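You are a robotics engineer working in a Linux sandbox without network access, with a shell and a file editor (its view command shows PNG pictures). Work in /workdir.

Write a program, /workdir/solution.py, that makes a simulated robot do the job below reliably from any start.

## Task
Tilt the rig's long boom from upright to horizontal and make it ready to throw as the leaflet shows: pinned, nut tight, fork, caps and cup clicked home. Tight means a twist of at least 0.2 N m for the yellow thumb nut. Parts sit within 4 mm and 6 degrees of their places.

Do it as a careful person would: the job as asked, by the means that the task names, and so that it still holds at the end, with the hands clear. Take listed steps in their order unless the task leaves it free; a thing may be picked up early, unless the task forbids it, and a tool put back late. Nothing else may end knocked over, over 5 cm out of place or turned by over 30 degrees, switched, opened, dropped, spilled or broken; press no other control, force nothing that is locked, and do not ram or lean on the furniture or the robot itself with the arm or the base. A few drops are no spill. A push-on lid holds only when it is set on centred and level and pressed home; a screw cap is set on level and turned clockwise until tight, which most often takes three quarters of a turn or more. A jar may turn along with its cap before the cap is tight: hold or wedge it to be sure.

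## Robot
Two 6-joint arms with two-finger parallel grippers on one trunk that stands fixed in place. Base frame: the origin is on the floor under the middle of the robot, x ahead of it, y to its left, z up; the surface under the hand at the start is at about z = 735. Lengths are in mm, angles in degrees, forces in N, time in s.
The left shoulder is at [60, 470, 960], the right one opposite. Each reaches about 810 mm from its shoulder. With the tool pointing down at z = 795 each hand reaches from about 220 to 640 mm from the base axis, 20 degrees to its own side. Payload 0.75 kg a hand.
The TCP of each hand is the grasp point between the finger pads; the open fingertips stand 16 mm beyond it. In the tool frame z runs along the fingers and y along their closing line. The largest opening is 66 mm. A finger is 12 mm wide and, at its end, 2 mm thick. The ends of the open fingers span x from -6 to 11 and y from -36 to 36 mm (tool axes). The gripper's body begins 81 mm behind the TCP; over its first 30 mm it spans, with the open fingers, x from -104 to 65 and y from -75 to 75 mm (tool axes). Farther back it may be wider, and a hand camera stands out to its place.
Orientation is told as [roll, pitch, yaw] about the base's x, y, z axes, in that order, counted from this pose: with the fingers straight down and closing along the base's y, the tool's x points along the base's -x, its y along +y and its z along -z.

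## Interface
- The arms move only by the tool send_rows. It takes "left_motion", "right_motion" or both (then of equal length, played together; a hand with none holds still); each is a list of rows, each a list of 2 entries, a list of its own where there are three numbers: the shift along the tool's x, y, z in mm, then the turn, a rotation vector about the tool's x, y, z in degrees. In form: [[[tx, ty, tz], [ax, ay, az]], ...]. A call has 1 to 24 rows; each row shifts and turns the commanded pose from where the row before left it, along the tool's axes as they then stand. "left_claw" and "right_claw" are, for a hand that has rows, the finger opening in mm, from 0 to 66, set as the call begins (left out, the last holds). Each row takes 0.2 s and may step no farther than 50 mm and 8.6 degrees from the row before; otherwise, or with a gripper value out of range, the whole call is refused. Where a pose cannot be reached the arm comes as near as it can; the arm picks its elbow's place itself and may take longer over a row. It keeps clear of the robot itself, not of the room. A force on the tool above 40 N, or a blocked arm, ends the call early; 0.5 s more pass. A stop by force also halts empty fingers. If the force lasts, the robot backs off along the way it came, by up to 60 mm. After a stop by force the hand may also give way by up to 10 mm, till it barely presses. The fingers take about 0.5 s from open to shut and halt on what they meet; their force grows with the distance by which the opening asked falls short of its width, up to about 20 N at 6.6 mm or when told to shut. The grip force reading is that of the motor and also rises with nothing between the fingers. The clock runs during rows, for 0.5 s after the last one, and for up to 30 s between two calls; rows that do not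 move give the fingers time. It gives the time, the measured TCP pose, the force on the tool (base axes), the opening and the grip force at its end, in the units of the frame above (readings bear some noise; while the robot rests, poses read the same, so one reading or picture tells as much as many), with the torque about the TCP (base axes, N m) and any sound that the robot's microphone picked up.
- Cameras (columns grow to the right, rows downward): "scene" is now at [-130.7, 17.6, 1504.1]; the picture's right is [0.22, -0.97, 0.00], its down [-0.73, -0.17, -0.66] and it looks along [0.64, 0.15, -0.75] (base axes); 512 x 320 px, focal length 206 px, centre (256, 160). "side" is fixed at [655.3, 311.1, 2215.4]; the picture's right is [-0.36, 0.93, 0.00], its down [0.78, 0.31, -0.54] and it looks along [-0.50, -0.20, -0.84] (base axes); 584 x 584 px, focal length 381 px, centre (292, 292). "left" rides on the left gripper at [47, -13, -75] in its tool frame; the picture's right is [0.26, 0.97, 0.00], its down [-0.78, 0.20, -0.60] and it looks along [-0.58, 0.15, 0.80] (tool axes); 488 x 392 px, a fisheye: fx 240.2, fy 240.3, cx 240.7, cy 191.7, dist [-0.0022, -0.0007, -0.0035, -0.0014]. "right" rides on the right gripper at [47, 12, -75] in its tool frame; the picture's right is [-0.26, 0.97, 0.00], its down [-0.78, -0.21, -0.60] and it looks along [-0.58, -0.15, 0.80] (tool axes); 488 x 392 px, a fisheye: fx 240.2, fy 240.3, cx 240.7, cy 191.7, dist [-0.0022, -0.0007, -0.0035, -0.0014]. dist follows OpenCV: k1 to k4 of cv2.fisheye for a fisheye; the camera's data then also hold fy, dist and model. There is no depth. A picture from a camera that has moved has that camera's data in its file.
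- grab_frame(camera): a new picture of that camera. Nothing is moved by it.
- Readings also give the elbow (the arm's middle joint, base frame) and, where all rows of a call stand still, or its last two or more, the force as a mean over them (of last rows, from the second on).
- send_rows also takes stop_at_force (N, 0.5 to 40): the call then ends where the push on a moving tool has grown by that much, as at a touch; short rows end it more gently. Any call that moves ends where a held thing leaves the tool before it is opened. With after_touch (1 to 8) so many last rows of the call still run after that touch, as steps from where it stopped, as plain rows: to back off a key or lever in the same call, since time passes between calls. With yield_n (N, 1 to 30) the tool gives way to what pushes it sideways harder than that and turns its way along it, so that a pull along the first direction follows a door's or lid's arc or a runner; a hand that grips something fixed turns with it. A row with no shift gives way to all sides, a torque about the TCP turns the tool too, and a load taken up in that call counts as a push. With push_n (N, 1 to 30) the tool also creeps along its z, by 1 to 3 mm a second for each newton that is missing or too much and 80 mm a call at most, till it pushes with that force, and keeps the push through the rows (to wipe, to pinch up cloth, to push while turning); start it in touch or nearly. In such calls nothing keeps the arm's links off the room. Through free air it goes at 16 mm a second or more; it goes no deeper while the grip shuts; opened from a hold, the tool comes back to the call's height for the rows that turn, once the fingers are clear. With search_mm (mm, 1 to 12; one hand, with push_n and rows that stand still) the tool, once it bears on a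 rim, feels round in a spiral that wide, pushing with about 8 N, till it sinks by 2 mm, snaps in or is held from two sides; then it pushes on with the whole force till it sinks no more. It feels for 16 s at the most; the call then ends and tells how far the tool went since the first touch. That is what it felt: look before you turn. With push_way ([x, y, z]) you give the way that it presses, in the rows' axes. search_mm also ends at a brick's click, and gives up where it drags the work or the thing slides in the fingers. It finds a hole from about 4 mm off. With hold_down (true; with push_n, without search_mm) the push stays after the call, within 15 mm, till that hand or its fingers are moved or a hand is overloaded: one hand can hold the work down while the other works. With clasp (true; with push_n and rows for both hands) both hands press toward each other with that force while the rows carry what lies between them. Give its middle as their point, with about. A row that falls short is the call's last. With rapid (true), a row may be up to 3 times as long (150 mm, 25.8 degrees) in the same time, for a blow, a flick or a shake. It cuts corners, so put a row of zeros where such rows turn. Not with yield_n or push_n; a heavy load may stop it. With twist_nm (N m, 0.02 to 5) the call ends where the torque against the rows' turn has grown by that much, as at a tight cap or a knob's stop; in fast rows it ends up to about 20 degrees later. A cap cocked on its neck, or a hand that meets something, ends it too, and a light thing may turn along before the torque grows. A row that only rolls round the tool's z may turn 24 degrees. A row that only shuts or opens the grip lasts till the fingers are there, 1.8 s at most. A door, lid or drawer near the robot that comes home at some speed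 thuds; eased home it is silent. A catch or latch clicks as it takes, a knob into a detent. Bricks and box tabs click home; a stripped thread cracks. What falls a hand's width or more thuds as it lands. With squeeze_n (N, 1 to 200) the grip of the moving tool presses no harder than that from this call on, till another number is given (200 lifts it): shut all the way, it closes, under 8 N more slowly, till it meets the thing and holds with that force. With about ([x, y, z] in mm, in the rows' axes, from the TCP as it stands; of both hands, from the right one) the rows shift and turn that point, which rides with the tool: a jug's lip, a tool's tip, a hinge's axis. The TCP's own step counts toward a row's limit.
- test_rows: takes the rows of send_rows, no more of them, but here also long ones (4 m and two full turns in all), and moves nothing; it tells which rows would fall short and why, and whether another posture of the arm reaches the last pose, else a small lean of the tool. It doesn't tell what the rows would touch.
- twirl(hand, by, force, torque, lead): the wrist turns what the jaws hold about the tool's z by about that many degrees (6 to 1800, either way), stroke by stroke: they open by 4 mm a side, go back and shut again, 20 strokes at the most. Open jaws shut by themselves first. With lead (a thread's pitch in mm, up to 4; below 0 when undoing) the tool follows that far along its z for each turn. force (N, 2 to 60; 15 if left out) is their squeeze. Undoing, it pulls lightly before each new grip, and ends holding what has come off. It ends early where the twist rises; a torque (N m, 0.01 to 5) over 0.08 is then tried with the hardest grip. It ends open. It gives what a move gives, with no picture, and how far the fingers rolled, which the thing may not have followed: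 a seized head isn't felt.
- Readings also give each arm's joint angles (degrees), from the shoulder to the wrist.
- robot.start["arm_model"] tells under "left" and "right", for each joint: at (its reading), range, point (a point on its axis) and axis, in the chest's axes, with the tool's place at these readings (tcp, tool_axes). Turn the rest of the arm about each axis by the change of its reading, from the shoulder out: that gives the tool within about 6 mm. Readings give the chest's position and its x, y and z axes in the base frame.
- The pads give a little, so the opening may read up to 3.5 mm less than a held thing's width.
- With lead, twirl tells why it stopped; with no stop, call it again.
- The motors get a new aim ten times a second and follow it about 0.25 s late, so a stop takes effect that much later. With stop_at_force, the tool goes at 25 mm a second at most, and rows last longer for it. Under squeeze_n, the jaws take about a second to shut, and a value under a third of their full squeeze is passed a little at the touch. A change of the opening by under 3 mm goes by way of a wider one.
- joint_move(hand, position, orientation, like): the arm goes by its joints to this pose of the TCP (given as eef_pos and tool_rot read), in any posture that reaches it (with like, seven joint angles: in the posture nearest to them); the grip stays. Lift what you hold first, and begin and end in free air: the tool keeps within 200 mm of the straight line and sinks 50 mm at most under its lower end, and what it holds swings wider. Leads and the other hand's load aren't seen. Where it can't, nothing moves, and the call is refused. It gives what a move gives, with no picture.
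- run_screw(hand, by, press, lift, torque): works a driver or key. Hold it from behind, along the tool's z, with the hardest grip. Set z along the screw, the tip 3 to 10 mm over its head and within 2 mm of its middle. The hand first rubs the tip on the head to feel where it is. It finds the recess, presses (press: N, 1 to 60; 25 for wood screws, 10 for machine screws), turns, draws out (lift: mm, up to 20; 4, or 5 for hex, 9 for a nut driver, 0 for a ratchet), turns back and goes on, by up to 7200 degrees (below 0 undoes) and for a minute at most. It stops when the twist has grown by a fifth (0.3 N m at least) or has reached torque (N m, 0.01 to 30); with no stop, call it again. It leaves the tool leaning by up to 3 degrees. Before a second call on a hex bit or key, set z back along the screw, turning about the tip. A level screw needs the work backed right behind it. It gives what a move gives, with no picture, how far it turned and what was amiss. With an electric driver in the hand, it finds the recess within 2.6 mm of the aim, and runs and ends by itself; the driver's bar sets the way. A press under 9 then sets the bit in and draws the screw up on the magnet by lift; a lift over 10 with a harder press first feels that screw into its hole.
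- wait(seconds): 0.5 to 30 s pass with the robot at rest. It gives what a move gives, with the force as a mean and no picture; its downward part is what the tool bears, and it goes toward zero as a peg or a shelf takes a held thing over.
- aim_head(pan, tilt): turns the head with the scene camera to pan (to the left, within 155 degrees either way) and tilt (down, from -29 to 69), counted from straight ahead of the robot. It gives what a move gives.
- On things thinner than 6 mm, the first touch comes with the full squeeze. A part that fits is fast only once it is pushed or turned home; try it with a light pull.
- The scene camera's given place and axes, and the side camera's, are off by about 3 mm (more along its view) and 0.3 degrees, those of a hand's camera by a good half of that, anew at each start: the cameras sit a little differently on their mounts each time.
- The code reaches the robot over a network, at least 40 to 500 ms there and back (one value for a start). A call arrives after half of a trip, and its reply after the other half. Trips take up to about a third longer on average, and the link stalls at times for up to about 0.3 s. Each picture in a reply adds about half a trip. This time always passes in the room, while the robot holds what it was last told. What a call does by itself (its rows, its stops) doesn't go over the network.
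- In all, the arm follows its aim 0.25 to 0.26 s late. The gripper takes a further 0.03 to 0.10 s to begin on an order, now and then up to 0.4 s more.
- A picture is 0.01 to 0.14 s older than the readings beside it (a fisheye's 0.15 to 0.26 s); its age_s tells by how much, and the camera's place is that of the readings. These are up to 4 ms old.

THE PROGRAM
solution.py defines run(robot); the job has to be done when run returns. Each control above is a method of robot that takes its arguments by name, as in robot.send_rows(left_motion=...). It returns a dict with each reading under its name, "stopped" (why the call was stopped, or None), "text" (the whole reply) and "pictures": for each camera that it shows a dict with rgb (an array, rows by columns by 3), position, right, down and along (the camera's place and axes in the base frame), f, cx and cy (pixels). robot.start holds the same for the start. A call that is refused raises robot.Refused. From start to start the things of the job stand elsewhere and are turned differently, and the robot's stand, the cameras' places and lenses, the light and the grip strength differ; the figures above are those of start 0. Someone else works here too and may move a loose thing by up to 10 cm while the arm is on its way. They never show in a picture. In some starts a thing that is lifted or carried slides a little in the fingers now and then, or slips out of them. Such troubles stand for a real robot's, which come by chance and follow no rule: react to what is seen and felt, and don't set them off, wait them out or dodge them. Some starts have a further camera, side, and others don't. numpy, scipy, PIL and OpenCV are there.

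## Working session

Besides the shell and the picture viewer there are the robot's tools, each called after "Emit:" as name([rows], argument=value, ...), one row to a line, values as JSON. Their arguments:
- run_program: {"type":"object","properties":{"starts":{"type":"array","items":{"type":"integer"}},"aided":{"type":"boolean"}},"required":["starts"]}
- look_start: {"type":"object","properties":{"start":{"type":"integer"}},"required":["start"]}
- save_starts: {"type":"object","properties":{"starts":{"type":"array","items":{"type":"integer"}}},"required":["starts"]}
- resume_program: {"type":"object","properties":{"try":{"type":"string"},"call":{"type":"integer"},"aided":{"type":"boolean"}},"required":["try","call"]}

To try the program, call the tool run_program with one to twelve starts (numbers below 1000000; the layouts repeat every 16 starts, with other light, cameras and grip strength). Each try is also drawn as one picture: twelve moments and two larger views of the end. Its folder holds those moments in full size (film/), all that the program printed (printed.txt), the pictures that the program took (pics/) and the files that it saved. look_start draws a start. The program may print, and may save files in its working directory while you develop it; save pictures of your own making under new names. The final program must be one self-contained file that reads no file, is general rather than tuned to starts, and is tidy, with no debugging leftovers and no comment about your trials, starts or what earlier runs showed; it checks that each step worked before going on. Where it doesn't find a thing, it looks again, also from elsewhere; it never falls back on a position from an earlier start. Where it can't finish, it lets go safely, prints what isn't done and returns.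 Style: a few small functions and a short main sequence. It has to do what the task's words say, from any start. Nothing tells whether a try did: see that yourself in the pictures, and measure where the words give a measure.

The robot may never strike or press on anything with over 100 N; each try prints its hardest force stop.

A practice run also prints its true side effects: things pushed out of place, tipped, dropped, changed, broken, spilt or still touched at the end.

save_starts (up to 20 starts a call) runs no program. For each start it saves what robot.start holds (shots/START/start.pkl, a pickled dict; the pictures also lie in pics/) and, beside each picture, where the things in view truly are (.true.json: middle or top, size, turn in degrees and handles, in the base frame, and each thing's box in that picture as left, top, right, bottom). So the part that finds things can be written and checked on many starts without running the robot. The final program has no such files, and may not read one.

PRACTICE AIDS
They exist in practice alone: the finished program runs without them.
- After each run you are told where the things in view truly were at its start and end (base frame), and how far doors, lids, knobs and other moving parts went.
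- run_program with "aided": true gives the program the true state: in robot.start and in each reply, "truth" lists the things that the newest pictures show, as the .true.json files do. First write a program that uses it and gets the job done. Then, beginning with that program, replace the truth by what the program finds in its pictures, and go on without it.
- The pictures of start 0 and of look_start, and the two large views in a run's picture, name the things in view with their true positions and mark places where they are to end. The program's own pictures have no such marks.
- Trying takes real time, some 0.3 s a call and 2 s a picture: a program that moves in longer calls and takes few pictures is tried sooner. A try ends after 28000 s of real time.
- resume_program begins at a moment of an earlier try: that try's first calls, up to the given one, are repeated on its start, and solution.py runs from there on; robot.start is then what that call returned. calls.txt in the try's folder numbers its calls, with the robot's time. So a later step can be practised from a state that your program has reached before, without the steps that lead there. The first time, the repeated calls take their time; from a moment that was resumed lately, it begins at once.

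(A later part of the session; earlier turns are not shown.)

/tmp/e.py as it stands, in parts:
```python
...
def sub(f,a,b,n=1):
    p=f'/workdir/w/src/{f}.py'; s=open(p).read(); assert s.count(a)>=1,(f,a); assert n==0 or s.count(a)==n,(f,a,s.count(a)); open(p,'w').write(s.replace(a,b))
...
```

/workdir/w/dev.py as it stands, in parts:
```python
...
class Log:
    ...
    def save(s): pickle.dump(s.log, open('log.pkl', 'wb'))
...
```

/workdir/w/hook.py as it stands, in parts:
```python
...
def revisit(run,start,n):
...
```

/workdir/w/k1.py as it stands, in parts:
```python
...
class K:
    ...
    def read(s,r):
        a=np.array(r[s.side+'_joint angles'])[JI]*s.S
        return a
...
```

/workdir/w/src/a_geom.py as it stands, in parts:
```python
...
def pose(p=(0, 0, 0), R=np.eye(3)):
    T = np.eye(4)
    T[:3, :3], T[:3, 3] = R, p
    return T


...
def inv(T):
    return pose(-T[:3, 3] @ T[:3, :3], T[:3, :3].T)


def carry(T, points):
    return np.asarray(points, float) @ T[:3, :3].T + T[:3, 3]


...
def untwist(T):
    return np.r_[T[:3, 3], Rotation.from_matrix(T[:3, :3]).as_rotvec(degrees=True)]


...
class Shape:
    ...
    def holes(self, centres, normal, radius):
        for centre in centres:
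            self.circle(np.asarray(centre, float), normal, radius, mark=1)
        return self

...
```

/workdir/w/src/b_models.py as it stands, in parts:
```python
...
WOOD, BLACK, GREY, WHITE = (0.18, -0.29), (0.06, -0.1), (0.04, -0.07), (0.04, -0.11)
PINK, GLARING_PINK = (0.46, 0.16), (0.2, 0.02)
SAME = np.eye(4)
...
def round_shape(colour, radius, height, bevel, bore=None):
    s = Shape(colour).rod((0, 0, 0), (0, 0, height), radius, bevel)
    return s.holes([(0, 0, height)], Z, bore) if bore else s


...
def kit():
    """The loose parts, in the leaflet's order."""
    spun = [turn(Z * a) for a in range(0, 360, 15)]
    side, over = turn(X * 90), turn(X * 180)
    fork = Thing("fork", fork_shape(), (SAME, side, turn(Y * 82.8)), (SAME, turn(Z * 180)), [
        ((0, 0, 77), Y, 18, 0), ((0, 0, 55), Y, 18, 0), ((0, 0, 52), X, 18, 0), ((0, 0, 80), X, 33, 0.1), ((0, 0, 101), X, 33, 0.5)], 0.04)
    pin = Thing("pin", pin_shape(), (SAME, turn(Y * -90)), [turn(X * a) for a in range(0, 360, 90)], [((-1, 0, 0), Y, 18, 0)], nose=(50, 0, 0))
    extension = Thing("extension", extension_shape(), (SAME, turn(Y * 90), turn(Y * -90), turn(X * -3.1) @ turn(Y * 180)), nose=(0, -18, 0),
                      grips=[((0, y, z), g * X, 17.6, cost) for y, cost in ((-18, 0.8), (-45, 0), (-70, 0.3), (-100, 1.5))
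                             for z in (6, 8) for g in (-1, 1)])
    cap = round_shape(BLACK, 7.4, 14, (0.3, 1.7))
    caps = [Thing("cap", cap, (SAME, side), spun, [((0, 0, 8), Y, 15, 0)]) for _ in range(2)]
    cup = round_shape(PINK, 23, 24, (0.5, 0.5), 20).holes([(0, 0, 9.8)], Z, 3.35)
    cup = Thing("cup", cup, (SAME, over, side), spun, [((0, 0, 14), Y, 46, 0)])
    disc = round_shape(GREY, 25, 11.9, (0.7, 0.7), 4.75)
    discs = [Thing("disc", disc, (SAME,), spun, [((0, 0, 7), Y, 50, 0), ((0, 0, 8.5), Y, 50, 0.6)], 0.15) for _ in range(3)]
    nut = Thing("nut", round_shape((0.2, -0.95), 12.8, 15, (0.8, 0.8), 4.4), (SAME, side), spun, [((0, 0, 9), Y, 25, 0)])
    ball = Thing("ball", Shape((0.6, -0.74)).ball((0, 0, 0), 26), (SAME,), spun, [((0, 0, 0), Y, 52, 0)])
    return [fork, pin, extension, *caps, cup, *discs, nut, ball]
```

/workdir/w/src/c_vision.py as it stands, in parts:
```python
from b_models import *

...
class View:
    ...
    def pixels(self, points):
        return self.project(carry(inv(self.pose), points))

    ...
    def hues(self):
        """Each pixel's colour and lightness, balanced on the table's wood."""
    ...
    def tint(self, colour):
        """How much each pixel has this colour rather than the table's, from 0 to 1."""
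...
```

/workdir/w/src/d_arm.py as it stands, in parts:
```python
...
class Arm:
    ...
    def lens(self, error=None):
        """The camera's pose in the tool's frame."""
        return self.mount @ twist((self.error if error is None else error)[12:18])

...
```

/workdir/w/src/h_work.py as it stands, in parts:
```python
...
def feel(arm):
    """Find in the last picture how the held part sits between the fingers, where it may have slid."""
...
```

View /tmp/m.png

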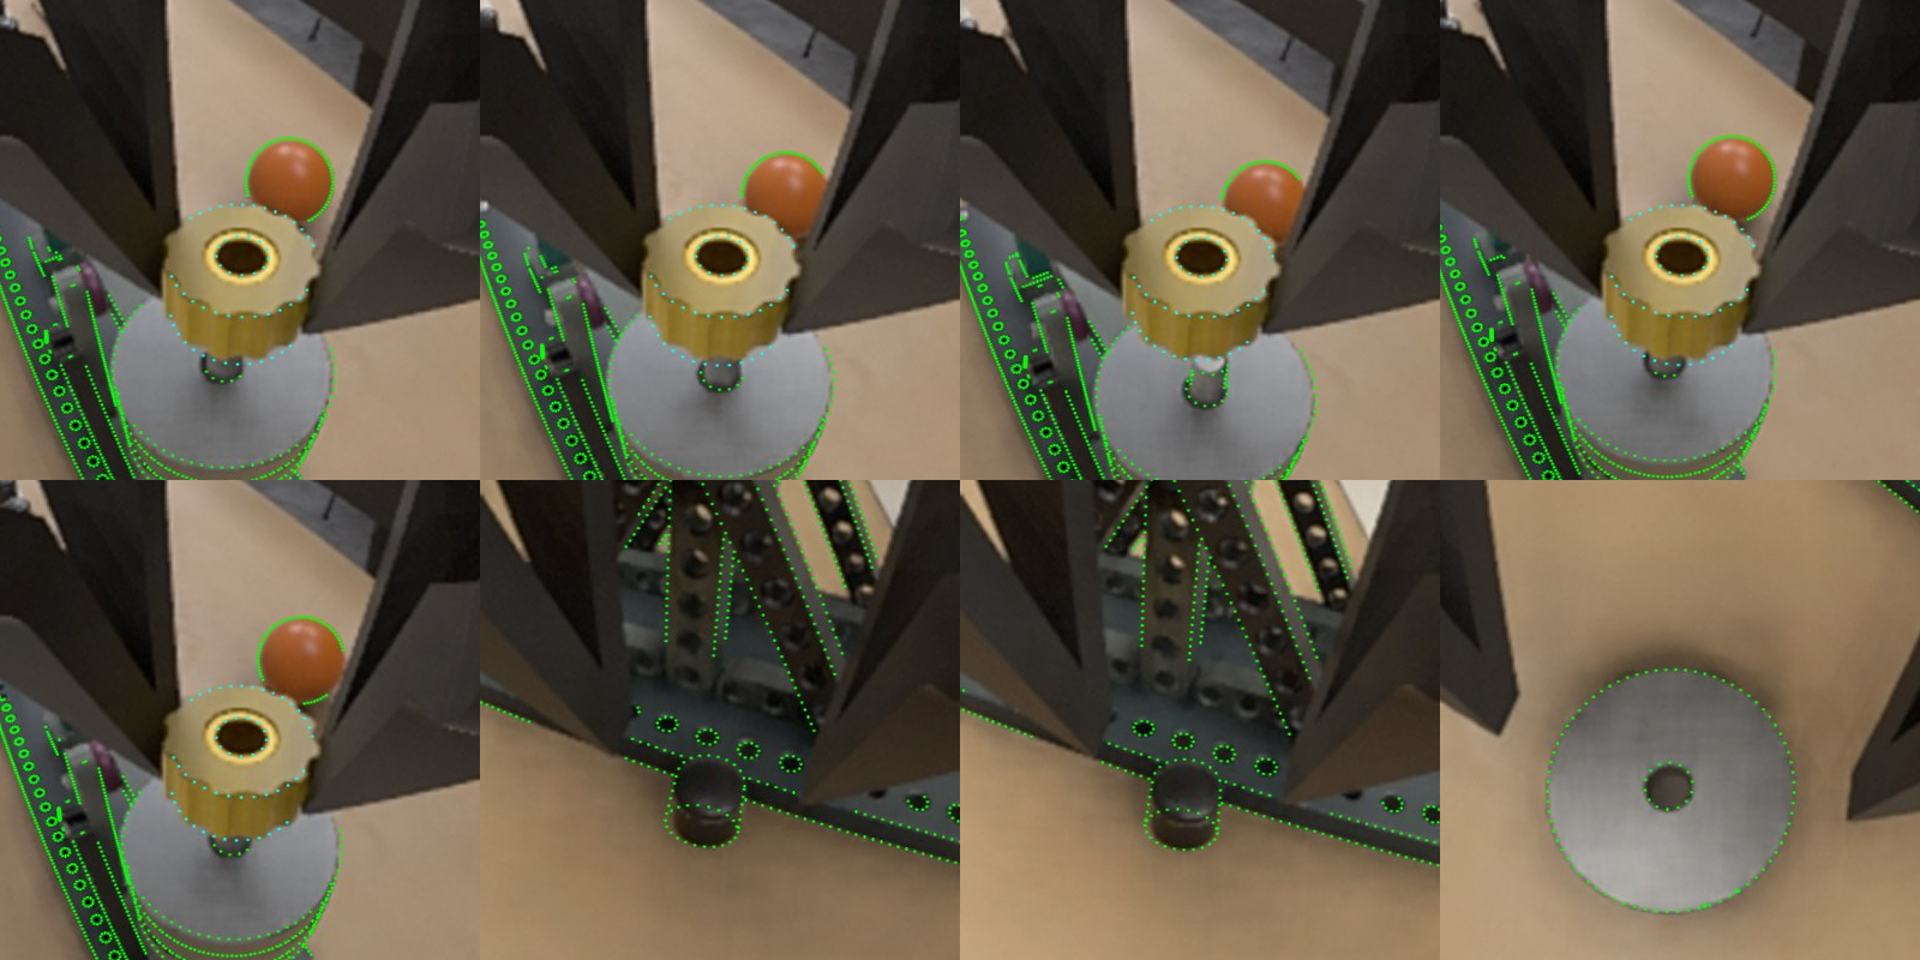

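```bash
cd /workdir/w; sed -n '/^class View/,/^class Trace/p' src/c_vision.py | sed -n '1,95p'; sed -n '/def circle/,/def gap/p' src/a_geom.py; for f in ../runs/031_*/trace.txt ../runs/02[89]_*/trace.txt; do echo -n "${f:8:11}"; sed -n '/##### mount nut/,/##### tighten/p' $f | grep feel | head -2 | tr '\n' ' ' | tr -s ' '; echo; done
```

```text
class View:
    """A picture, its lens and the camera's pose in the base frame."""

    def __init__(self, picture):
        self.rgb = np.asarray(picture["rgb"], np.float32)
        self.smooth = cv2.GaussianBlur(self.rgb, (0, 0), 0.6)
        self.focal = np.array([picture["f"], picture.get("fy", picture["f"])], float)
        self.centre = np.array([picture["cx"], picture["cy"]], float) - 0.5
        self.dist = picture.get("dist")
        axes = Rotation.from_matrix(np.array([picture["right"], picture["down"], picture["along"]]).T)
        self.pose = pose(picture["position"], axes.as_matrix())
        self.fingers, self.tints = [], {}
        lit = cv2.morphologyEx((self.smooth.max(axis=2) > 5).astype(np.uint8), cv2.MORPH_CLOSE, np.ones((9, 9), np.uint8))
        self.usable = cv2.erode(lit, np.ones((9, 9), np.uint8), borderValue=0) > 0

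    def bent(self, theta):
        return theta * (1 + sum(k * theta ** (2 * i + 2) for i, k in enumerate(self.dist)))

    def project(self, points):
        """Pixels of points given in the camera's frame."""
        if self.dist is None:
            return points[..., :2] / np.maximum(points[..., 2:], 1e-3) * self.focal + self.centre
        r = np.maximum(np.hypot(points[..., 0], points[..., 1]), 1e-9)
        scale = self.bent(np.minimum(np.arctan2(r, points[..., 2]), 1.6)) / r
        return points[..., :2] * scale[..., None] * self.focal + self.centre

    def pixels(self, points):
        return self.project(carry(inv(self.pose), points))

    def rays(self, pixels):
        """Directions in the base frame."""
        flat = (np.asarray(pixels, float) - self.centre) / self.focal
        r = np.maximum(np.linalg.norm(flat, axis=-1, keepdims=True), 1e-9)
        theta = np.arctan(r) if self.dist is None else r
        for _ in range(0 if self.dist is None else 4):
            theta = theta + r - self.bent(np.minimum(theta, 1.4)) - np.maximum(theta - 1.4, 0)
        return np.concatenate([flat / r * np.sin(theta), np.cos(theta)], axis=-1) @ self.pose[:3, :3].T

    def on_level(self, pixels, height):
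        rays = self.rays(pixels)
        return self.pose[:3, 3] + rays * (height - self.pose[2, 3]) / np.minimum(rays[..., 2:], -1e-3)

    def inside(self, pixels):
        col, row = np.round(pixels).astype(int).T
        rows, cols = self.usable.shape
        return (col >= 0) & (col < cols) & (row >= 0) & (row < rows) & self.usable[np.clip(row, 0, rows - 1), np.clip(col, 0, cols - 1)]

    def open_to(self, points, blockers=()):
        """Which points, in the camera's frame, show in the picture; blockers are shapes with poses in that frame."""
        seen = self.inside(self.project(points)) & (points[:, 2] > 1)
        for shape, T, grow in list(blockers) + self.fingers:
            if seen.any():
                back = inv(T)
                seen[seen] = ~shape.hides(back[:3, 3], carry(back, points[seen]), grow)
        return seen

    def hues(self):
        """Each pixel's colour and lightness, balanced on the table's wood."""
        grid = np.mgrid[4:self.rgb.shape[1]:6, 4:self.rgb.shape[0]:6].reshape(2, -1).T
        ground, (red, green, blue) = self.on_level(grid, TABLE), self.smooth[grid[:, 1], grid[:, 0]].T
        wood = (ground[:, 0] > 220) & (ground[:, 0] < 750) & (np.abs(ground[:, 1] + 100) < 600) & (green > 45)
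        wood &= (red > 1.2 * blue) & (red < 2.6 * blue) & (red > green) & (red < 1.5 * green)
        white = np.median(np.c_[red, green, blue][wood], axis=0) if wood.sum() > 20 else np.array([190, 155, 112])
        level = np.log(self.smooth * (np.array([200, 165, 120]) / white).astype(np.float32) + 12)
        return level[..., ::2] - level[..., 1:2], level.mean(axis=2) - 5.136

    def tint(self, colour):
        """How much each pixel has this colour rather than the table's, from 0 to 1."""
        if colour not in self.tints:
            hue, light = self.hues
            way = np.subtract(colour, WOOD, dtype=np.float32)
            span = np.linalg.norm(way)
            off = hue - np.float32(WOOD)
            along, across = off @ way / span ** 2, off @ (way[::-1] * np.float32([1, -1])) / span
            if colour == BLACK:
                tint = np.clip((-0.5 - light) / 0.5, 0, 1) * np.exp(-(across / 0.18) ** 4)
            elif colour in (GREY, WHITE):
                tint = np.interp(along, (0.15, 0.75, 1.45, 1.85), (0, 1, 1, 0)) * np.exp(-(across / 0.09) ** 4)
                tint *= np.interp(light, (-1.6, -1.2, 0.22, 0.36) if colour == GREY else (-0.75, -0.1, 2, 3), (0, 1, 1, 0.7))
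            else:
                tint = np.clip(1.4 * along - 0.1, 0, 1) * np.exp(-(across / (0.08 + 0.25 * span * np.maximum(along, 0))) ** 4)
            if colour == PINK:
                tint = np.maximum(tint, np.exp(-(np.linalg.norm(hue - GLARING_PINK, axis=2) / 0.09) ** 4))
            self.tints[colour] = tint.astype(np.float32)
        return self.tints[colour]

    def odd(self):
        """How unlike the table's wood each pixel is, from 0 to 1."""
        hue, light = self.hues
        off = hue - np.float32(WOOD)
        return np.clip(np.maximum(np.linalg.norm(off, axis=2) / 0.12 - 0.6, -light / 0.2 - 3), 0, 1)

    def free(self):
    def circle(self, centre, normal, radius, bevel=0.0, mark=0):
        frame = between(Z, normal)[:3, :3]
        n = max(10, int(radius * 3 + 0.37))
        a = 2 * np.pi * np.arange(n) / n
        out = np.c_[np.cos(a), np.sin(a), 0 * a] @ frame.T
        self.edge(centre + out * (radius - bevel) - frame[:, 2] * bevel, np.cross(frame[:, 2], out), frame[:, 2],
                  -out if mark else out, bevel, 2 * np.pi * radius / n, mark)
        return self

    def holes(self, centres, normal, radius):
        for centre in centres:
            self.circle(np.asarray(centre, float), normal, radius, mark=1)
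        return self

    def rod(self, a, b, radius, bevel=(0.0, 0.0), drawn=True):
        """A cylinder from a to b; a bevel of None leaves that end's rim undrawn."""
        a, b = np.asarray(a, float), np.asarray(b, float)
        t = np.arange(16) * np.pi / 8
        ring = radius * np.c_[np.cos(t), np.sin(t), 0 * t] @ between(Z, b - a)[:3, :3].T
        self.hull(np.vstack([a + ring, b + ring]))
        if drawn:
            axis = unit(b - a)
            for end, normal, rounding in ((a, -axis, bevel[0]), (b, axis, bevel[1])):
                if rounding is not None:
                    self.circle(end, normal, radius, rounding)
            self.rounds.append((a + axis * (bevel[0] or 0), b - axis * (bevel[1] or 0), radius, len(self.first) - 1))
        return self

    def ball(self, centre, radius):
        centre = np.asarray(centre, float)
        self.hull(centre + radius * unit([p for p in itertools.product((-1, 0, 1), repeat=3) if any(p)]))
        self.rounds.append((centre, centre, radius, len(self.first) - 1))
        return self

    def inner(self):
        """Some points spread through the shape, well within its outline."""
        points = np.random.default_rng(0).uniform(self.low, self.high, (3000, 3))
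        points = points[self.gap(points) < -1.2]
        chosen = [np.linalg.norm(points - self.middle, axis=1).argmin()]
        for _ in range(47):
            chosen.append(np.linalg.norm(points[:, None] - points[chosen], axis=2).min(axis=1).argmax())
        return points[chosen]

    def gap(self, points):
031_start33
031_start41 feel 93 [ 0.1 0.2 0.9 -0.3 -1.7 -0.1] 14/905 14/910 feel 94 [ 0. 0.2 1. -0.7 -1.9 -0.2] 12/983 12/984 
031_start44 feel 68 [-0.4 0.1 1.1 0. -0.7 0. ] 11/578 11/595 feel 69 [-0.3 0.2 1. -0. -0.5 0. ] 11/596 11/603 
031_start45 feel 82 [-1. 0.2 2.2 -0.3 -0.1 -0.2] 1/-901 2/-846 feel 83 [-0.9 0.1 2. 0.1 -0.4 0. ] 1/-962 1/-903 
031_start47 feel 68 [-1.4 0.4 1.2 -0.5 -2.8 0. ] 13/1386 14/1404 feel 69 [-1.6 0.5 1.3 -0.6 -2.6 -0. ] 15/1411 16/1422 
031_start51 feel 69 [-4.1 0.9 7.3 -0.8 -4.5 -0.6] 3/19 7/104 SLID feel 70 [-2. 0.2 3.1 0.4 -3. -0.1] 4/-44 8/22 
031_start55 feel 95 [ 0.2 0. 1. -1.2 -0.7 -0.3] 14/968 13/994 feel 96 [ 0.2 0. 0.8 -1.4 -0.5 -0.4] 15/984 15/1003 
031_start56 feel 68 [-1.3 0.3 1.8 0.2 -2.1 0. ] 14/1475 15/1501 feel 69 [-1.3 0.4 1.9 -0. -1.8 0. ] 16/1509 18/1534 
031_start58 feel 78 [-0.3 0.2 1.1 -0.8 -0.9 -0.2] 13/1072 13/1078 feel 79 [-0.3 0.2 0.8 -0.5 -0.5 -0.1] 12/1089 13/1097 
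031_start59 feel 88 [-0.6 0.3 1.6 0.5 -0.9 0.1] 13/976 15/976 feel 89 [-0.6 0.3 1.4 0. -1.4 -0. ] 12/993 13/1006 
031_start68 feel 81 [-1.5 0.8 2.3 -1. -1.5 0.1] 12/1436 14/1465 feel 82 [-1.5 0.8 2.3 -1.1 -1.5 0.1] 14/1464 14/1470 
031_start70 feel 80 [-0.1 -0. 0.2 -0.8 -1.3 -0.2] 14/890 14/893 feel 81 [-0.3 0.2 0.7 -1.3 -0.8 -0.4] 15/878 16/883 
028_start19
028_start20
028_start22 feel 150 [-0.1 0.1 0.6 -1.4 -1.5 -0.4] 15/908 15/902 feel 151 [-0.5 0.3 1.5 -1.3 -1. -0.4] 15/898 16/911 
028_start32
028_start34 feel 71 [ 0.3 0.3 1. -0.3 -0.5 -0.1] 12/959 12/962 feel 72 [ 0.4 0.1 0.7 -0.2 -0.4 -0.1] 11/940 12/946 
028_start46 feel 79 [-1.7 0.5 2.6 0. -1.6 -0. ] 11/1318 16/1349 feel 80 [-1.6 0.4 2.5 -0. -1.6 -0. ] 11/1345 15/1383 
029_start24
029_start36
029_start38 feel 80 [-0.1 0.2 0.4 -0.8 -2. -0.2] 12/571 13/566 feel 81 [ 0. 0.3 0.6 -1.3 -1.7 -0.4] 12/519 13/523 
029_start48 feel 79 [-0.3 0.1 0.4 -1.2 -1.4 -0.3] 10/1005 12/1017 feel 80 [-0.5 0.2 0.8 -1.1 -0.8 -0.3] 12/1003 13/1019 
```

```bash
cd /workdir/w; cat > /tmp/x.py <<'E'
import hook,numpy as np,cv2,copy
from hook import _S as S
from PIL import Image
C=[(31,41,93),(31,44,68),(31,45,82),(31,47,68),(31,51,69),(31,55,95),(31,56,68),(31,58,78),(31,59,88),(31,68,81),(31,70,80),(28,46,79)]
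ims=[]
for c in C:
    W,arm=hook.revisit(*c); v=arm.view; T=v.pose@S.inv(arm.lens())@arm.gripped
    hue,light=v.hues
    t=np.arange(12)*np.pi/6
    u=v.pixels(S.carry(T,np.c_[9*np.cos(t),9*np.sin(t),0*t+15])).round().astype(int)
    print(c,np.median(hue[u[:,1],u[:,0]],0).round(2),np.median(light[u[:,1],u[:,0]]).round(2),np.median(v.tint(arm.held.shape.colour)[u[:,1],u[:,0]]).round(2))
    x,y=v.pixels(S.carry(T,(0,0,8))).astype(int)
    ims.append(cv2.resize(np.clip(v.rgb,0,255).astype(np.uint8)[y-48:y+48,x-48:x+48],None,fx=4.5,fy=4.5,interpolation=cv2.INTER_CUBIC)[::-1,::-1])
Image.fromarray(np.vstack([np.hstack(ims[k:k+4]) for k in (0,4,8)])).save('/tmp/m.png')
E
python - < /tmp/x.py; sed -n '/^class Trace/,/^def edge_maps/p' src/c_vision.py; sed -n '/^class Shape/,/def box/p' src/a_geom.py
```

```text
(31, 41, 93) [ 0.2 -1.1] -0.39 1.0
(31, 44, 68) [ 0.2 -1.1] -0.51 1.0
(31, 45, 82) [ 0.1 -0.4] 0.16 0.18
(31, 47, 68) [ 0.2 -1.1] -0.87 1.0
(31, 51, 69) [ 0.1 -0.4] 0.05 0.16
(31, 55, 95) [ 0.2 -1.3] -0.5 1.0
(31, 56, 68) [ 0.2 -1. ] -0.86 1.0
(31, 58, 78) [ 0.2 -1.4] -0.53 1.0
(31, 59, 88) [ 0.2 -1.2] -0.6 1.0
(31, 68, 81) [ 0.2 -1.4] -0.65 1.0
(31, 70, 80) [ 0.2 -1.4] -0.71 1.0
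class Trace:
    """The visible edges of a shape at pose T in the camera's frame, and the picture's edges near each of them."""

    def __init__(self, view, shape, T, blockers=(), reach=4.0):
        self.view, self.colour, eye = view, shape.colour, inv(T)[:3, 3]
        rows = shape.facing(eye)
        rows = rows[rows[:, 10] >= 0]
        rows = rows[~shape.hides(eye, rows[:, :3] + 0.5 * unit(eye - rows[:, :3]), 0.25, rows[:, 11].astype(int))]
        seen = view.open_to(carry(T, rows[:, :3]), blockers)
        rows, self.shown = rows[seen], seen.sum() / max(len(seen), 1)
        self.points, self.kind = rows[:, :3], rows[:, 10]
        self.pixels = view.project(carry(T, self.points))
        along = (view.project(carry(T, self.points + 0.1 * rows[:, 3:6])) - self.pixels) * 10
        out = view.project(carry(T, self.points + 0.1 * rows[:, 6:9])) - self.pixels
        self.normal = unit(np.c_[along[:, 1], -along[:, 0]])
        self.normal *= np.where(np.sum(self.normal * out, 1) < 0, -1, 1)[:, None]
        sharp = np.clip(2.4 * view.focal[0] / np.linalg.norm(self.points - eye, axis=1) - 0.7, 0.01, 1)
        self.weight = np.minimum(np.linalg.norm(along, axis=1) * rows[:, 9] / 4, 1) * np.choose(self.kind.astype(int), [0.3, 1, sharp])
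        if len(rows) and reach:
            self.search(reach)

    def profile(self, reach):
        """The strength of the picture's edges across each sample, every half pixel."""
        steps = np.arange(-reach - 1, reach + 1.01, 0.5)
        line = self.pixels[:, None] + self.normal[:, None] * steps[:, None]
        side = self.normal[:, None, ::-1] * [0.6, -0.6]
        colours = (sample(self.view.smooth, line + side) + sample(self.view.smooth, line - side)) / 2
        change = colours[:, 2:] - colours[:, :-2]
        size = np.where((self.kind == 2)[:, None], np.maximum(change.mean(axis=2), 0), np.sqrt(np.mean(change ** 2, axis=2)))
        return size / (colours.mean(axis=(1, 2))[:, None] + 25)

    def search(self, reach):
        size = self.profile(reach)
        left, mid, right = size[:, :-2], size[:, 1:-1], size[:, 2:]
        peak = np.where((mid > left) & (mid >= right), mid, 0)
        place = np.arange(-reach, reach + 0.01, 0.5) + 0.25 * np.clip((right - left) / np.maximum(2 * mid - left - right, 1e-6), -1, 1)
        if self.colour is not None:
            within = sample(self.view.tint(self.colour), self.pixels[:, None] + self.normal[:, None] * (place[..., None] - 2))
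            peak = peak * np.where((self.kind == 1)[:, None], np.clip(2 * within, 0.1, 1), 1)
        best = np.argsort(-peak, axis=1)[:, :3]
        self.places = np.take_along_axis(place, best, 1)
        peak = np.take_along_axis(peak, best, 1)
        self.strength = peak ** 2 / (peak ** 2 + 0.035 ** 2) * np.sqrt(peak / np.maximum(peak[:, :1], 1e-6))

    def misfit(self, T, width):
        """Each sample's distance from its edge in pixels, its weight, and its slope by a twist of the shape."""
        at = carry(T, self.points)
        pixels = self.view.project(at)
        off = np.sum((pixels - self.pixels) * self.normal, 1)[:, None] - self.places
        trust = self.strength / (1 + (off / width) ** 2) ** 2
        pick = np.arange(len(off)), trust.argmax(axis=1)
        push = np.stack([np.sum((self.view.project(at + 0.05 * axis) - pixels) * self.normal, 1) for axis in T[:3, :3].T], 1) * 20
        return off[pick], trust[pick] * self.weight, np.c_[push, np.cross(self.points, push) * RAD]

    def share(self, T):
        """The share of the visible edges that the picture bears out."""
        return self.misfit(T, 1.5)[1].sum() / self.weight.sum() if len(self.points) else 0.0


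PIXEL_NOISE = 0.7


def fit(terms, prior, start=None, reaches=(6, 3, 2)):
    """Fit parameters x to pictures. A term is (view, shape, x -> pose in the camera's frame, x -> blockers).

    prior holds the spread of each parameter about zero, or is an information matrix.
    Returns x, the information that the pictures gave, the share of edges borne out, and their amount.
    """
    prior = np.diag(1 / np.square(prior, dtype=float)) if np.ndim(prior) == 1 else prior
    x = np.zeros(len(prior)) if start is None else np.array(start, float)
    for reach in reaches:
        traces = [(Trace(view, shape, place(x), blockers(x), reach), place) for view, shape, place, blockers in terms]
        traces = [(trace, place) for trace, place in traces if len(trace.points)]
        chains = [slope(lambda v, back=inv(place(x)): small_twist(back @ place(v)), x) for _, place in traces]
        for width in np.geomspace(reach, max(reach / 3, 1.0), 4):
            told, pull = np.zeros_like(prior), -prior @ x
            for (trace, place), chain in zip(traces, chains):
                off, weight, rate = trace.misfit(place(x), width)
                rate = rate @ chain
                told += rate.T @ (rate * weight[:, None]) / PIXEL_NOISE ** 2
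                pull -= rate.T @ (off * weight) / PIXEL_NOISE ** 2
            x = x + np.linalg.solve(told + prior, pull)
    amount = sum(trace.weight.sum() for trace, _ in traces)
    return x, told, sum(trace.share(place(x)) * trace.weight.sum() for trace, place in traces) / max(amount, 1e-6), amount


def small_twist(T):
    return np.r_[T[:3, 3], np.array([T[2, 1] - T[1, 2], T[0, 2] - T[2, 0], T[1, 0] - T[0, 1]]) / (2 * RAD)]


def edge_maps(view, blur):
class Shape:
    """Convex solids, for hiding and collision, and samples of their edges, for fitting to pictures.

    An edge sample is a point, its direction, the normals of the two faces that meet there, the
    rounding, its solid and a mark (1 where it is the rim of a dark hole).
    """

    def __init__(self, colour=None):
        self.colour, self.planes, self.first, self.clouds = colour, np.zeros((0, 4)), [], []
        self.edges, self.rounds, self.points = np.zeros((0, 16)), [], np.zeros((0, 3))

    def hull(self, corners):
        corners = np.asarray(corners, float)
        hull = ConvexHull(corners)
        self.first.append(len(self.planes))
        self.planes = np.vstack([self.planes, np.unique(hull.equations.round(5), axis=0)])
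        pairs = {tuple(sorted(p)) for s in hull.simplices for p in itertools.combinations(s, 2)}
        along = np.vstack([np.linspace(corners[a], corners[b], 2 + int(np.linalg.norm(corners[a] - corners[b]) / 6))
                           for a, b in sorted(pairs)])
        spaced = along[np.unique(along // 6, axis=0, return_index=True)[1]]
        self.clouds.append(np.vstack([corners[hull.vertices], spaced]))
        self.points = np.vstack(self.clouds)
        self.low, self.high = self.points.min(axis=0), self.points.max(axis=0)
        self.middle = (self.low + self.high) / 2
        self.size = np.linalg.norm(self.points - self.middle, axis=1).max()
        return self

    def edge(self, points, along, one, other, bevel, step, mark=0):
        rows = np.zeros((len(points), 16))
        rows[:, 0:3], rows[:, 3:6], rows[:, 6:9], rows[:, 9:12] = points, along, one, other
        rows[:, 12:] = bevel, len(self.first) - 1, mark, step
        self.edges = np.vstack([self.edges, rows])

    def line(self, a, b, one, other, bevel=0.0, mark=0):
        a, b = np.asarray(a, float), np.asarray(b, float)
        length = np.linalg.norm(b - a)
        n = max(2, int(length / 2 + 0.37))
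        self.edge(a + np.outer((np.arange(n) + 0.5) / n, b - a), unit(b - a), one, other, bevel, length / n, mark)
        return self

    def box(self, xs, ys, zs, bevel=0.0, T=np.eye(4), drawn=True, corner=1.0):Traceback (most recent call last):
  File "<stdin>", line 7, in <module>
  File "/workdir/w/hook.py", line 114, in revisit
    L=pickle.load(open(f'/workdir/runs/{run:03d}_start{start}/log.pkl','rb')); P=L[i][2]['pictures']
                  ~~~~^^^^^^^^^^^^^^^^^^^^^^^^^^^^^^^^^^^^^^^^^^^^^^^^^^^^^^
FileNotFoundError: [Errno 2] No such file or directory: '/workdir/runs/028_start46/log.pkl'
```

View /tmp/m.png

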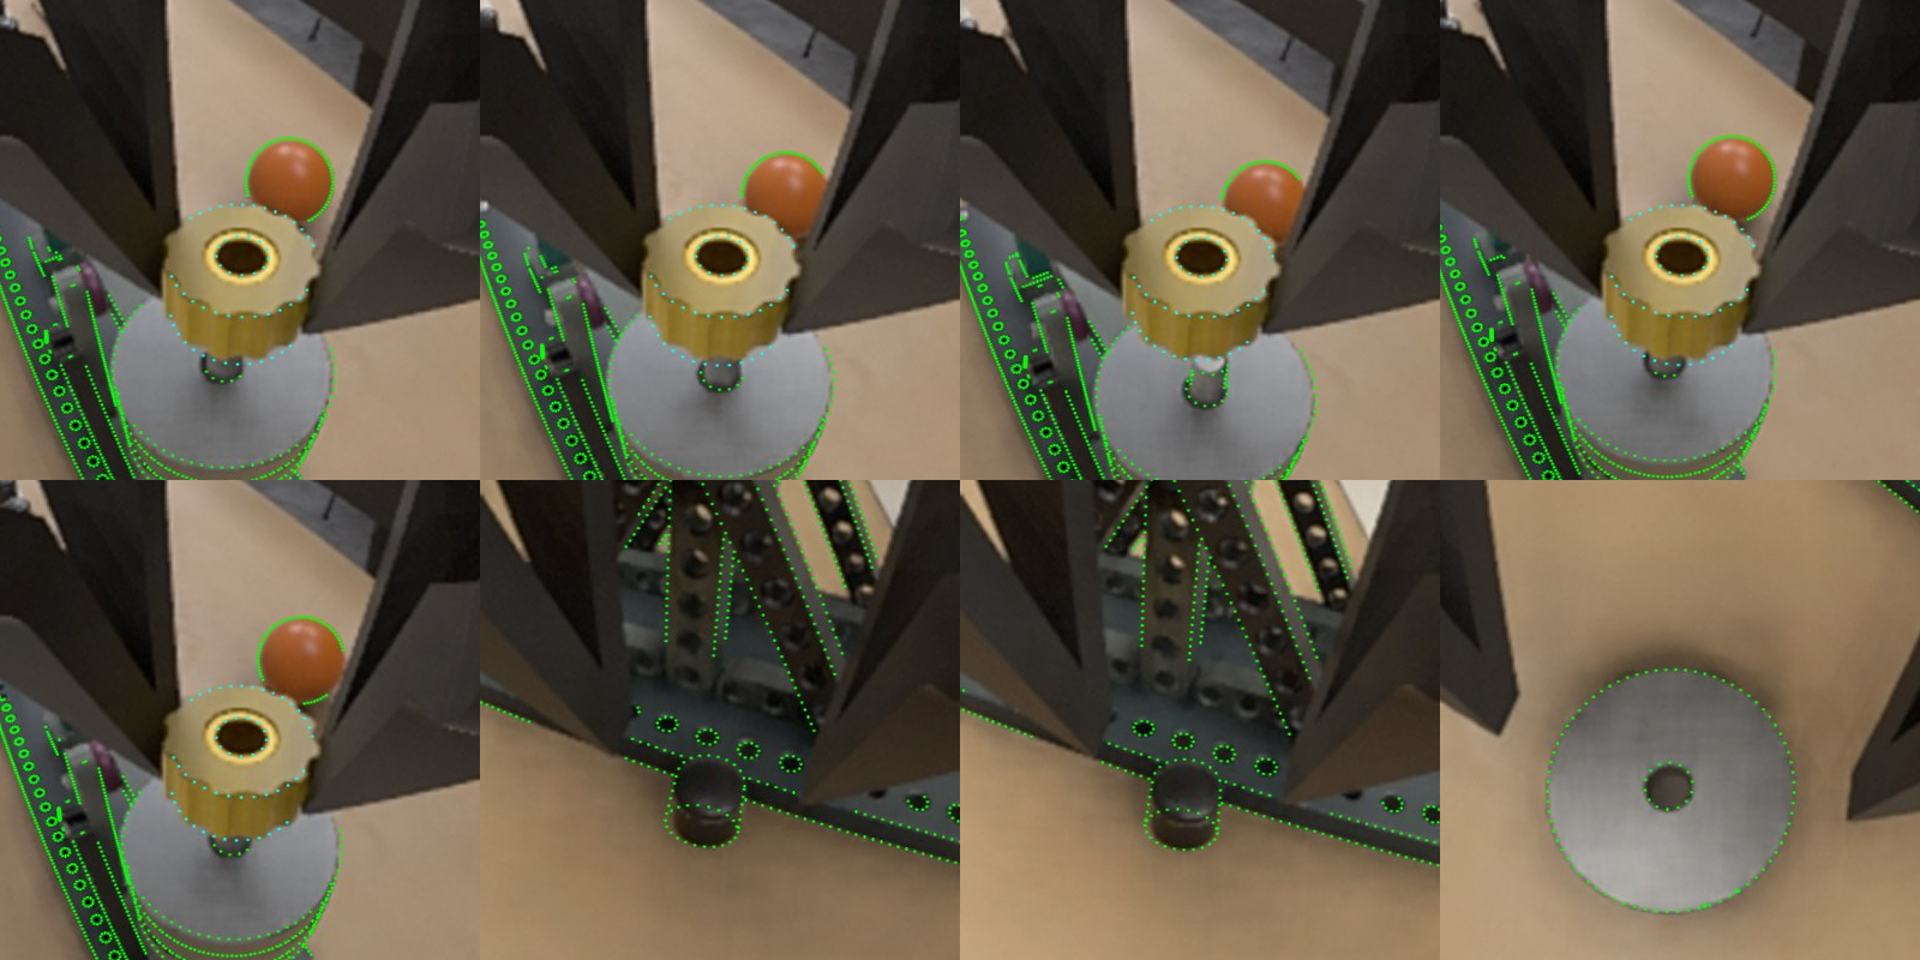

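```bash
cd /workdir/w; cat > /tmp/x.py <<'E'
exec(open('/tmp/e.py').read())
sub('b_models','PINK, GLARING_PINK = (0.46, 0.16), (0.2, 0.02)','PINK, YELLOW = (0.46, 0.16), (0.2, -0.95)\nGLARE = {PINK: (0.2, 0.02), YELLOW: (0.09, -0.44)}  # how a glossy face looks where it mirrors the light')
sub('b_models','round_shape((0.2, -0.95),','round_shape(YELLOW,')
sub('c_vision','if colour == PINK:','if colour in GLARE:')
sub('c_vision','hue - GLARING_PINK','hue - GLARE[colour]')
E
cat /tmp/e.py; python - < /tmp/x.py; cat > /tmp/y.py <<'E'
import hook,numpy as np,cv2,copy,itertools
from hook import _S as S
from PIL import Image
np.set_printoptions(precision=2,suppress=True)
C=[(31,41,93),(31,44,68),(31,45,82),(31,47,68),(31,51,69),(31,55,95),(31,56,68),(31,58,78),(31,59,88),(31,68,81),(31,70,80),(31,51,84)]
A=[hook.revisit(*c)[1] for c in C]; ims=[]
for arm in A:
    v=arm.view; T=v.pose@S.inv(arm.lens())@arm.gripped
    x,y=v.pixels(S.carry(T,(0,0,8))).astype(int)
    t=np.arange(12)*np.pi/6
    u=v.pixels(S.carry(T,np.c_[9*np.cos(t),9*np.sin(t),0*t+15])).round().astype(int)
    print(np.median(v.hues[0][u[:,1],u[:,0]],0),np.median(v.tint(S.YELLOW)[u[:,1],u[:,0]]).round(2),end=' ')
    ims.append(cv2.resize(np.clip(v.rgb*1.3,0,255).astype(np.uint8)[y-48:y+48,x-48:x+48],None,fx=4,fy=4,interpolation=cv2.INTER_CUBIC)[::-1,::-1])
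Image.fromarray(np.vstack([np.hstack(ims[k:k+4]) for k in (0,4,8)])).save('/tmp/m.png'); print()
for r,bev,bore,ring in [(12.8,.8,4.4,0),(12.5,.8,4.4,0),(12.5,.4,4.4,0),(12.5,.8,4.1,0),(12.3,.4,4.2,0),(12.5,.8,4.2,6.1),(12.5,.8,4.2,5.8)]:
    sh=S.round_shape(S.YELLOW,r,15,(bev,bev),bore)
    if ring: sh.holes([(0,0,15)],S.Z,ring)
    R=[]
    for arm in A:
        arm.held.shape=sh; arm.in_hand=arm.gripped
        firm,others=S.feel(arm); o=max(others,key=lambda o:o[0])
        d=lambda T:S.untwist(S.inv(S.PADS)@T@S.inv(arm.gripped)@S.PADS)[[0,2,4]]
        R.append(np.r_[d(firm[2]),firm[0],d(o[2]),o[0],arm.in_hand is not firm[2]])
    print(r,bev,bore,ring,np.mean(R,0),np.std(R,0)[[0,1,2,4,5,6]])
E
python - < /tmp/y.py
```

```text
import re
def sub(f,a,b,n=1):
    p=f'/workdir/w/src/{f}.py'; s=open(p).read(); assert s.count(a)>=1,(f,a); assert n==0 or s.count(a)==n,(f,a,s.count(a)); open(p,'w').write(s.replace(a,b))
def redef(f,name,text,indent=''):
    p=f'/workdir/w/src/{f}.py'; s=open(p).read()
    m=re.search(rf'^{indent}def {name}\(.*?(?=^{indent}(?:def |@|class |# ---)|^\S|\Z)' if indent else rf'^def {name}\(.*?(?=^(?:def |@|class |# ---|[A-Z_]+ = )|\Z)',s,re.S|re.M); assert m,(f,name)
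    open(p,'w').write(s[:m.start()]+(text.strip('\n')+('\n\n' if indent else '\n\n\n') if text else '')+s[m.end():])
[ 0.19 -1.11] 1.0 [ 0.21 -1.14] 1.0 [ 0.14 -0.43] 0.5 [ 0.21 -1.13] 1.0 [ 0.12 -0.42] 0.56 [ 0.19 -1.29] 1.0 [ 0.2  -0.97] 1.0 [ 0.19 -1.4 ] 1.0 [ 0.2  -1.22] 1.0 [ 0.2  -1.36] 1.0 [ 0.21 -1.44] 1.0 [ 0.2  -1.35] 1.0 
12.8 0.8 4.4 0 [-0.78  1.52 -1.38 11.97 -1.22  2.36 -2.68 13.29  0.  ] [0.63 0.71 0.76 0.98 1.56 4.19]
12.5 0.8 4.4 0 [-0.22  0.45 -0.98 11.95 -0.3   0.48 -3.58 13.41  0.  ] [0.67 0.85 0.87 0.96 1.64 4.51]
12.5 0.4 4.4 0 [-0.35  0.78 -0.96 11.98 -0.53  0.98 -3.65 13.41  0.08] [0.69 0.86 0.8  0.98 1.7  4.43]
12.5 0.8 4.1 0 [ 0.02  0.09 -1.77 13.45  0.02  0.01 -2.68 14.51  0.  ] [0.72 0.91 0.91 0.97 1.49 3.25]
12.3 0.4 4.2 0 [ 0.13 -0.04 -1.34 13.05  0.16 -0.21 -2.84 14.3   0.  ] [0.72 0.91 0.97 1.08 1.76 4.03]
12.5 0.8 4.2 6.1 [-0.07  0.23 -1.69 19.8  -0.2   0.35 -2.7  20.54  0.  ] [0.72 0.78 0.85 0.83 1.13 2.04]
12.5 0.8 4.2 5.8 [ 0.15 -0.36 -2.05 17.77  0.14 -0.52 -3.2  18.57  0.  ] [0.84 0.95 1.33 0.95 1.32 2.48]
```

View /tmp/m.png

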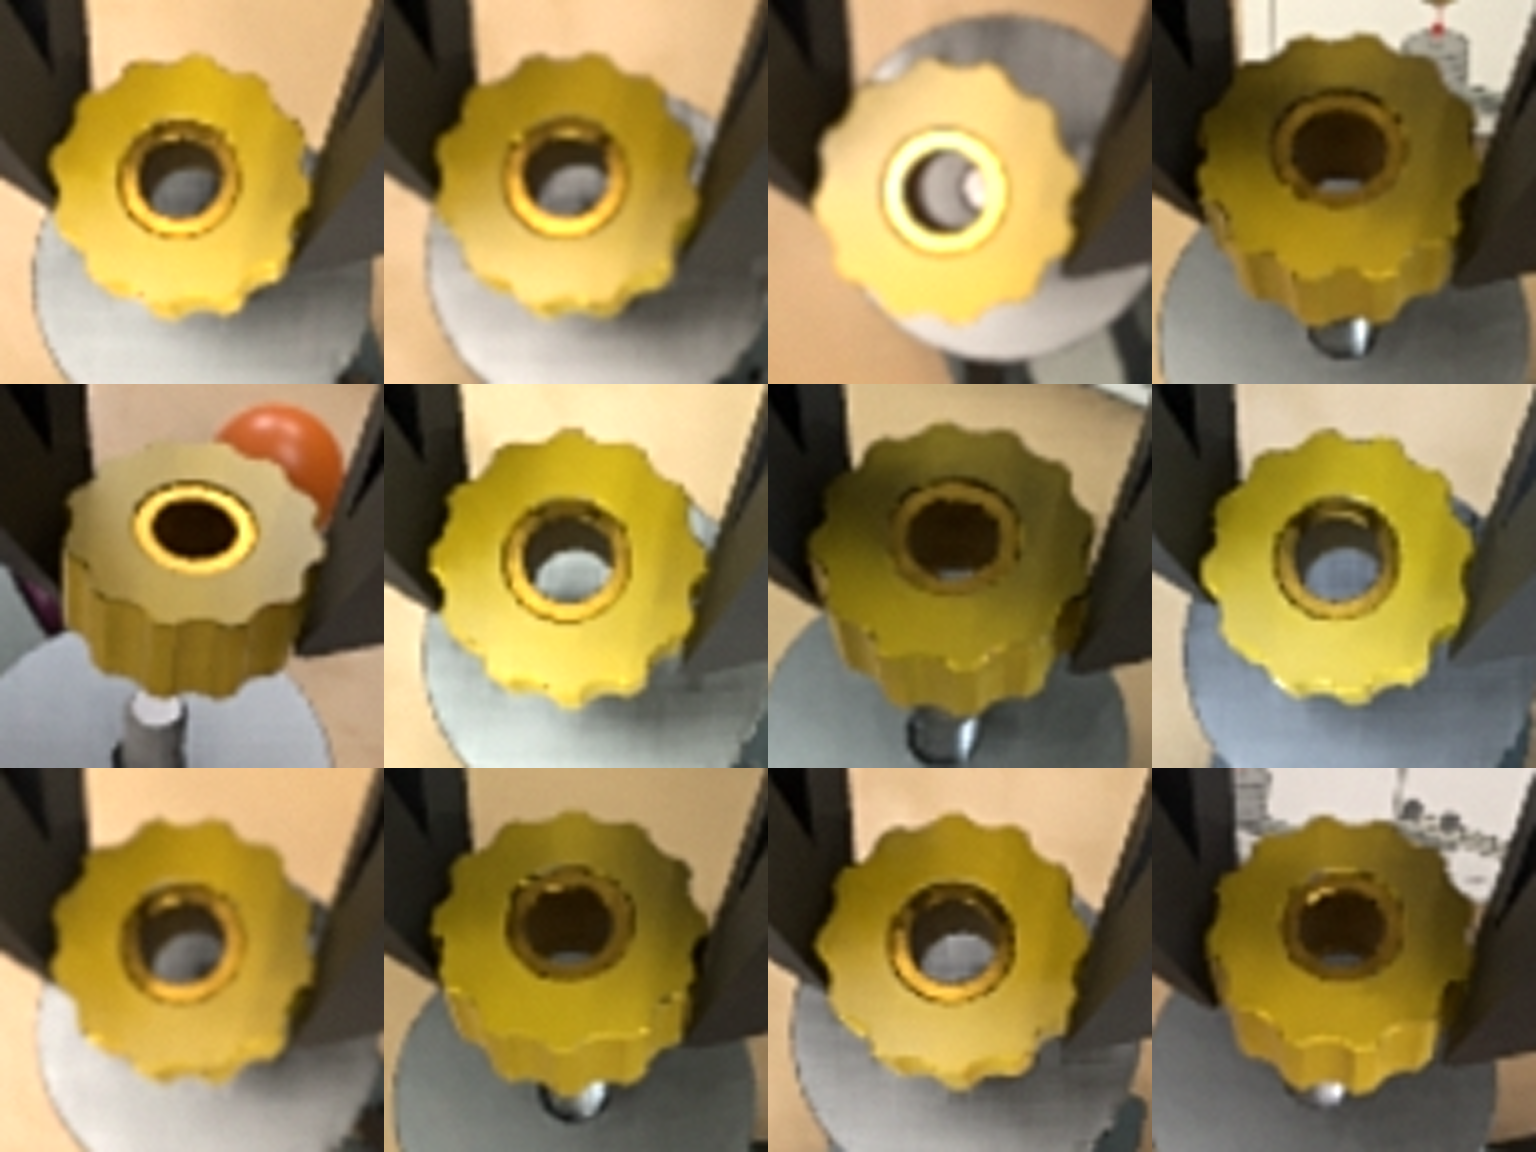

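```bash
cd /workdir/w; sed -i 's/YELLOW: (0.09, -0.44)/YELLOW: (0.12, -0.45)/' src/b_models.py; cat > /tmp/y.py <<'E'
import hook,numpy as np,cv2,copy,itertools
from hook import _S as S
np.set_printoptions(precision=2,suppress=True)
C=[(31,41,93),(31,44,68),(31,45,82),(31,47,68),(31,51,69),(31,55,95),(31,56,68),(31,58,78),(31,59,88),(31,68,81),(31,70,80),(31,51,84)]
A=[hook.revisit(*c)[1] for c in C]
for r,bev,bore,ring,z in [(12.5,.8,4.2,6.1,14.4),(12.5,.8,4.2,6.1,14),(12.5,.8,4.1,6.1,14.2),(12.5,.8,4.2,6.2,14.2),(12.5,.5,4.2,6.0,14.2)]:
    sh=S.round_shape(S.YELLOW,r,15,(bev,bev),ring).holes([(0,0,z)],S.Z,bore)
    R=[]
    for arm in A:
        arm.held.shape=sh; arm.in_hand=arm.gripped
        firm,others=S.feel(arm); o=max(others,key=lambda o:o[0])
        d=lambda T:S.untwist(S.inv(S.PADS)@T@S.inv(arm.gripped)@S.PADS)[[0,2,4]]
        R.append(np.r_[d(firm[2]),firm[0],d(o[2]),o[0],arm.in_hand is not firm[2]])
    print(r,bev,bore,ring,z,np.mean(R,0),np.std(R,0)[[0,1,2,4,5,6]])
E
python - < /tmp/y.py
```

```text
12.5 0.8 4.2 6.1 14.4 [-0.03  0.11 -1.59 20.39 -0.17  0.25 -2.37 21.08  0.  ] [0.7  0.77 0.8  0.83 1.06 2.16]
12.5 0.8 4.2 6.1 14 [-0.   -0.   -1.43 20.28 -0.09  0.06 -2.01 20.93  0.  ] [0.74 0.78 0.78 0.85 1.04 1.99]
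12.5 0.8 4.1 6.1 14.2 [ 0.03 -0.08 -1.61 20.27 -0.06 -0.04 -2.43 20.95  0.  ] [0.73 0.79 0.84 0.87 1.12 2.02]
12.5 0.8 4.2 6.2 14.2 [-0.11  0.28 -1.21 20.41 -0.26  0.48 -1.78 21.21  0.  ] [0.69 0.71 0.71 0.82 1.   2.72]
12.5 0.5 4.2 6.0 14.2 [-0.02  0.01 -1.65 19.79 -0.04  0.   -2.15 20.74  0.  ] [0.8  0.87 0.96 0.97 1.3  3.22]
```

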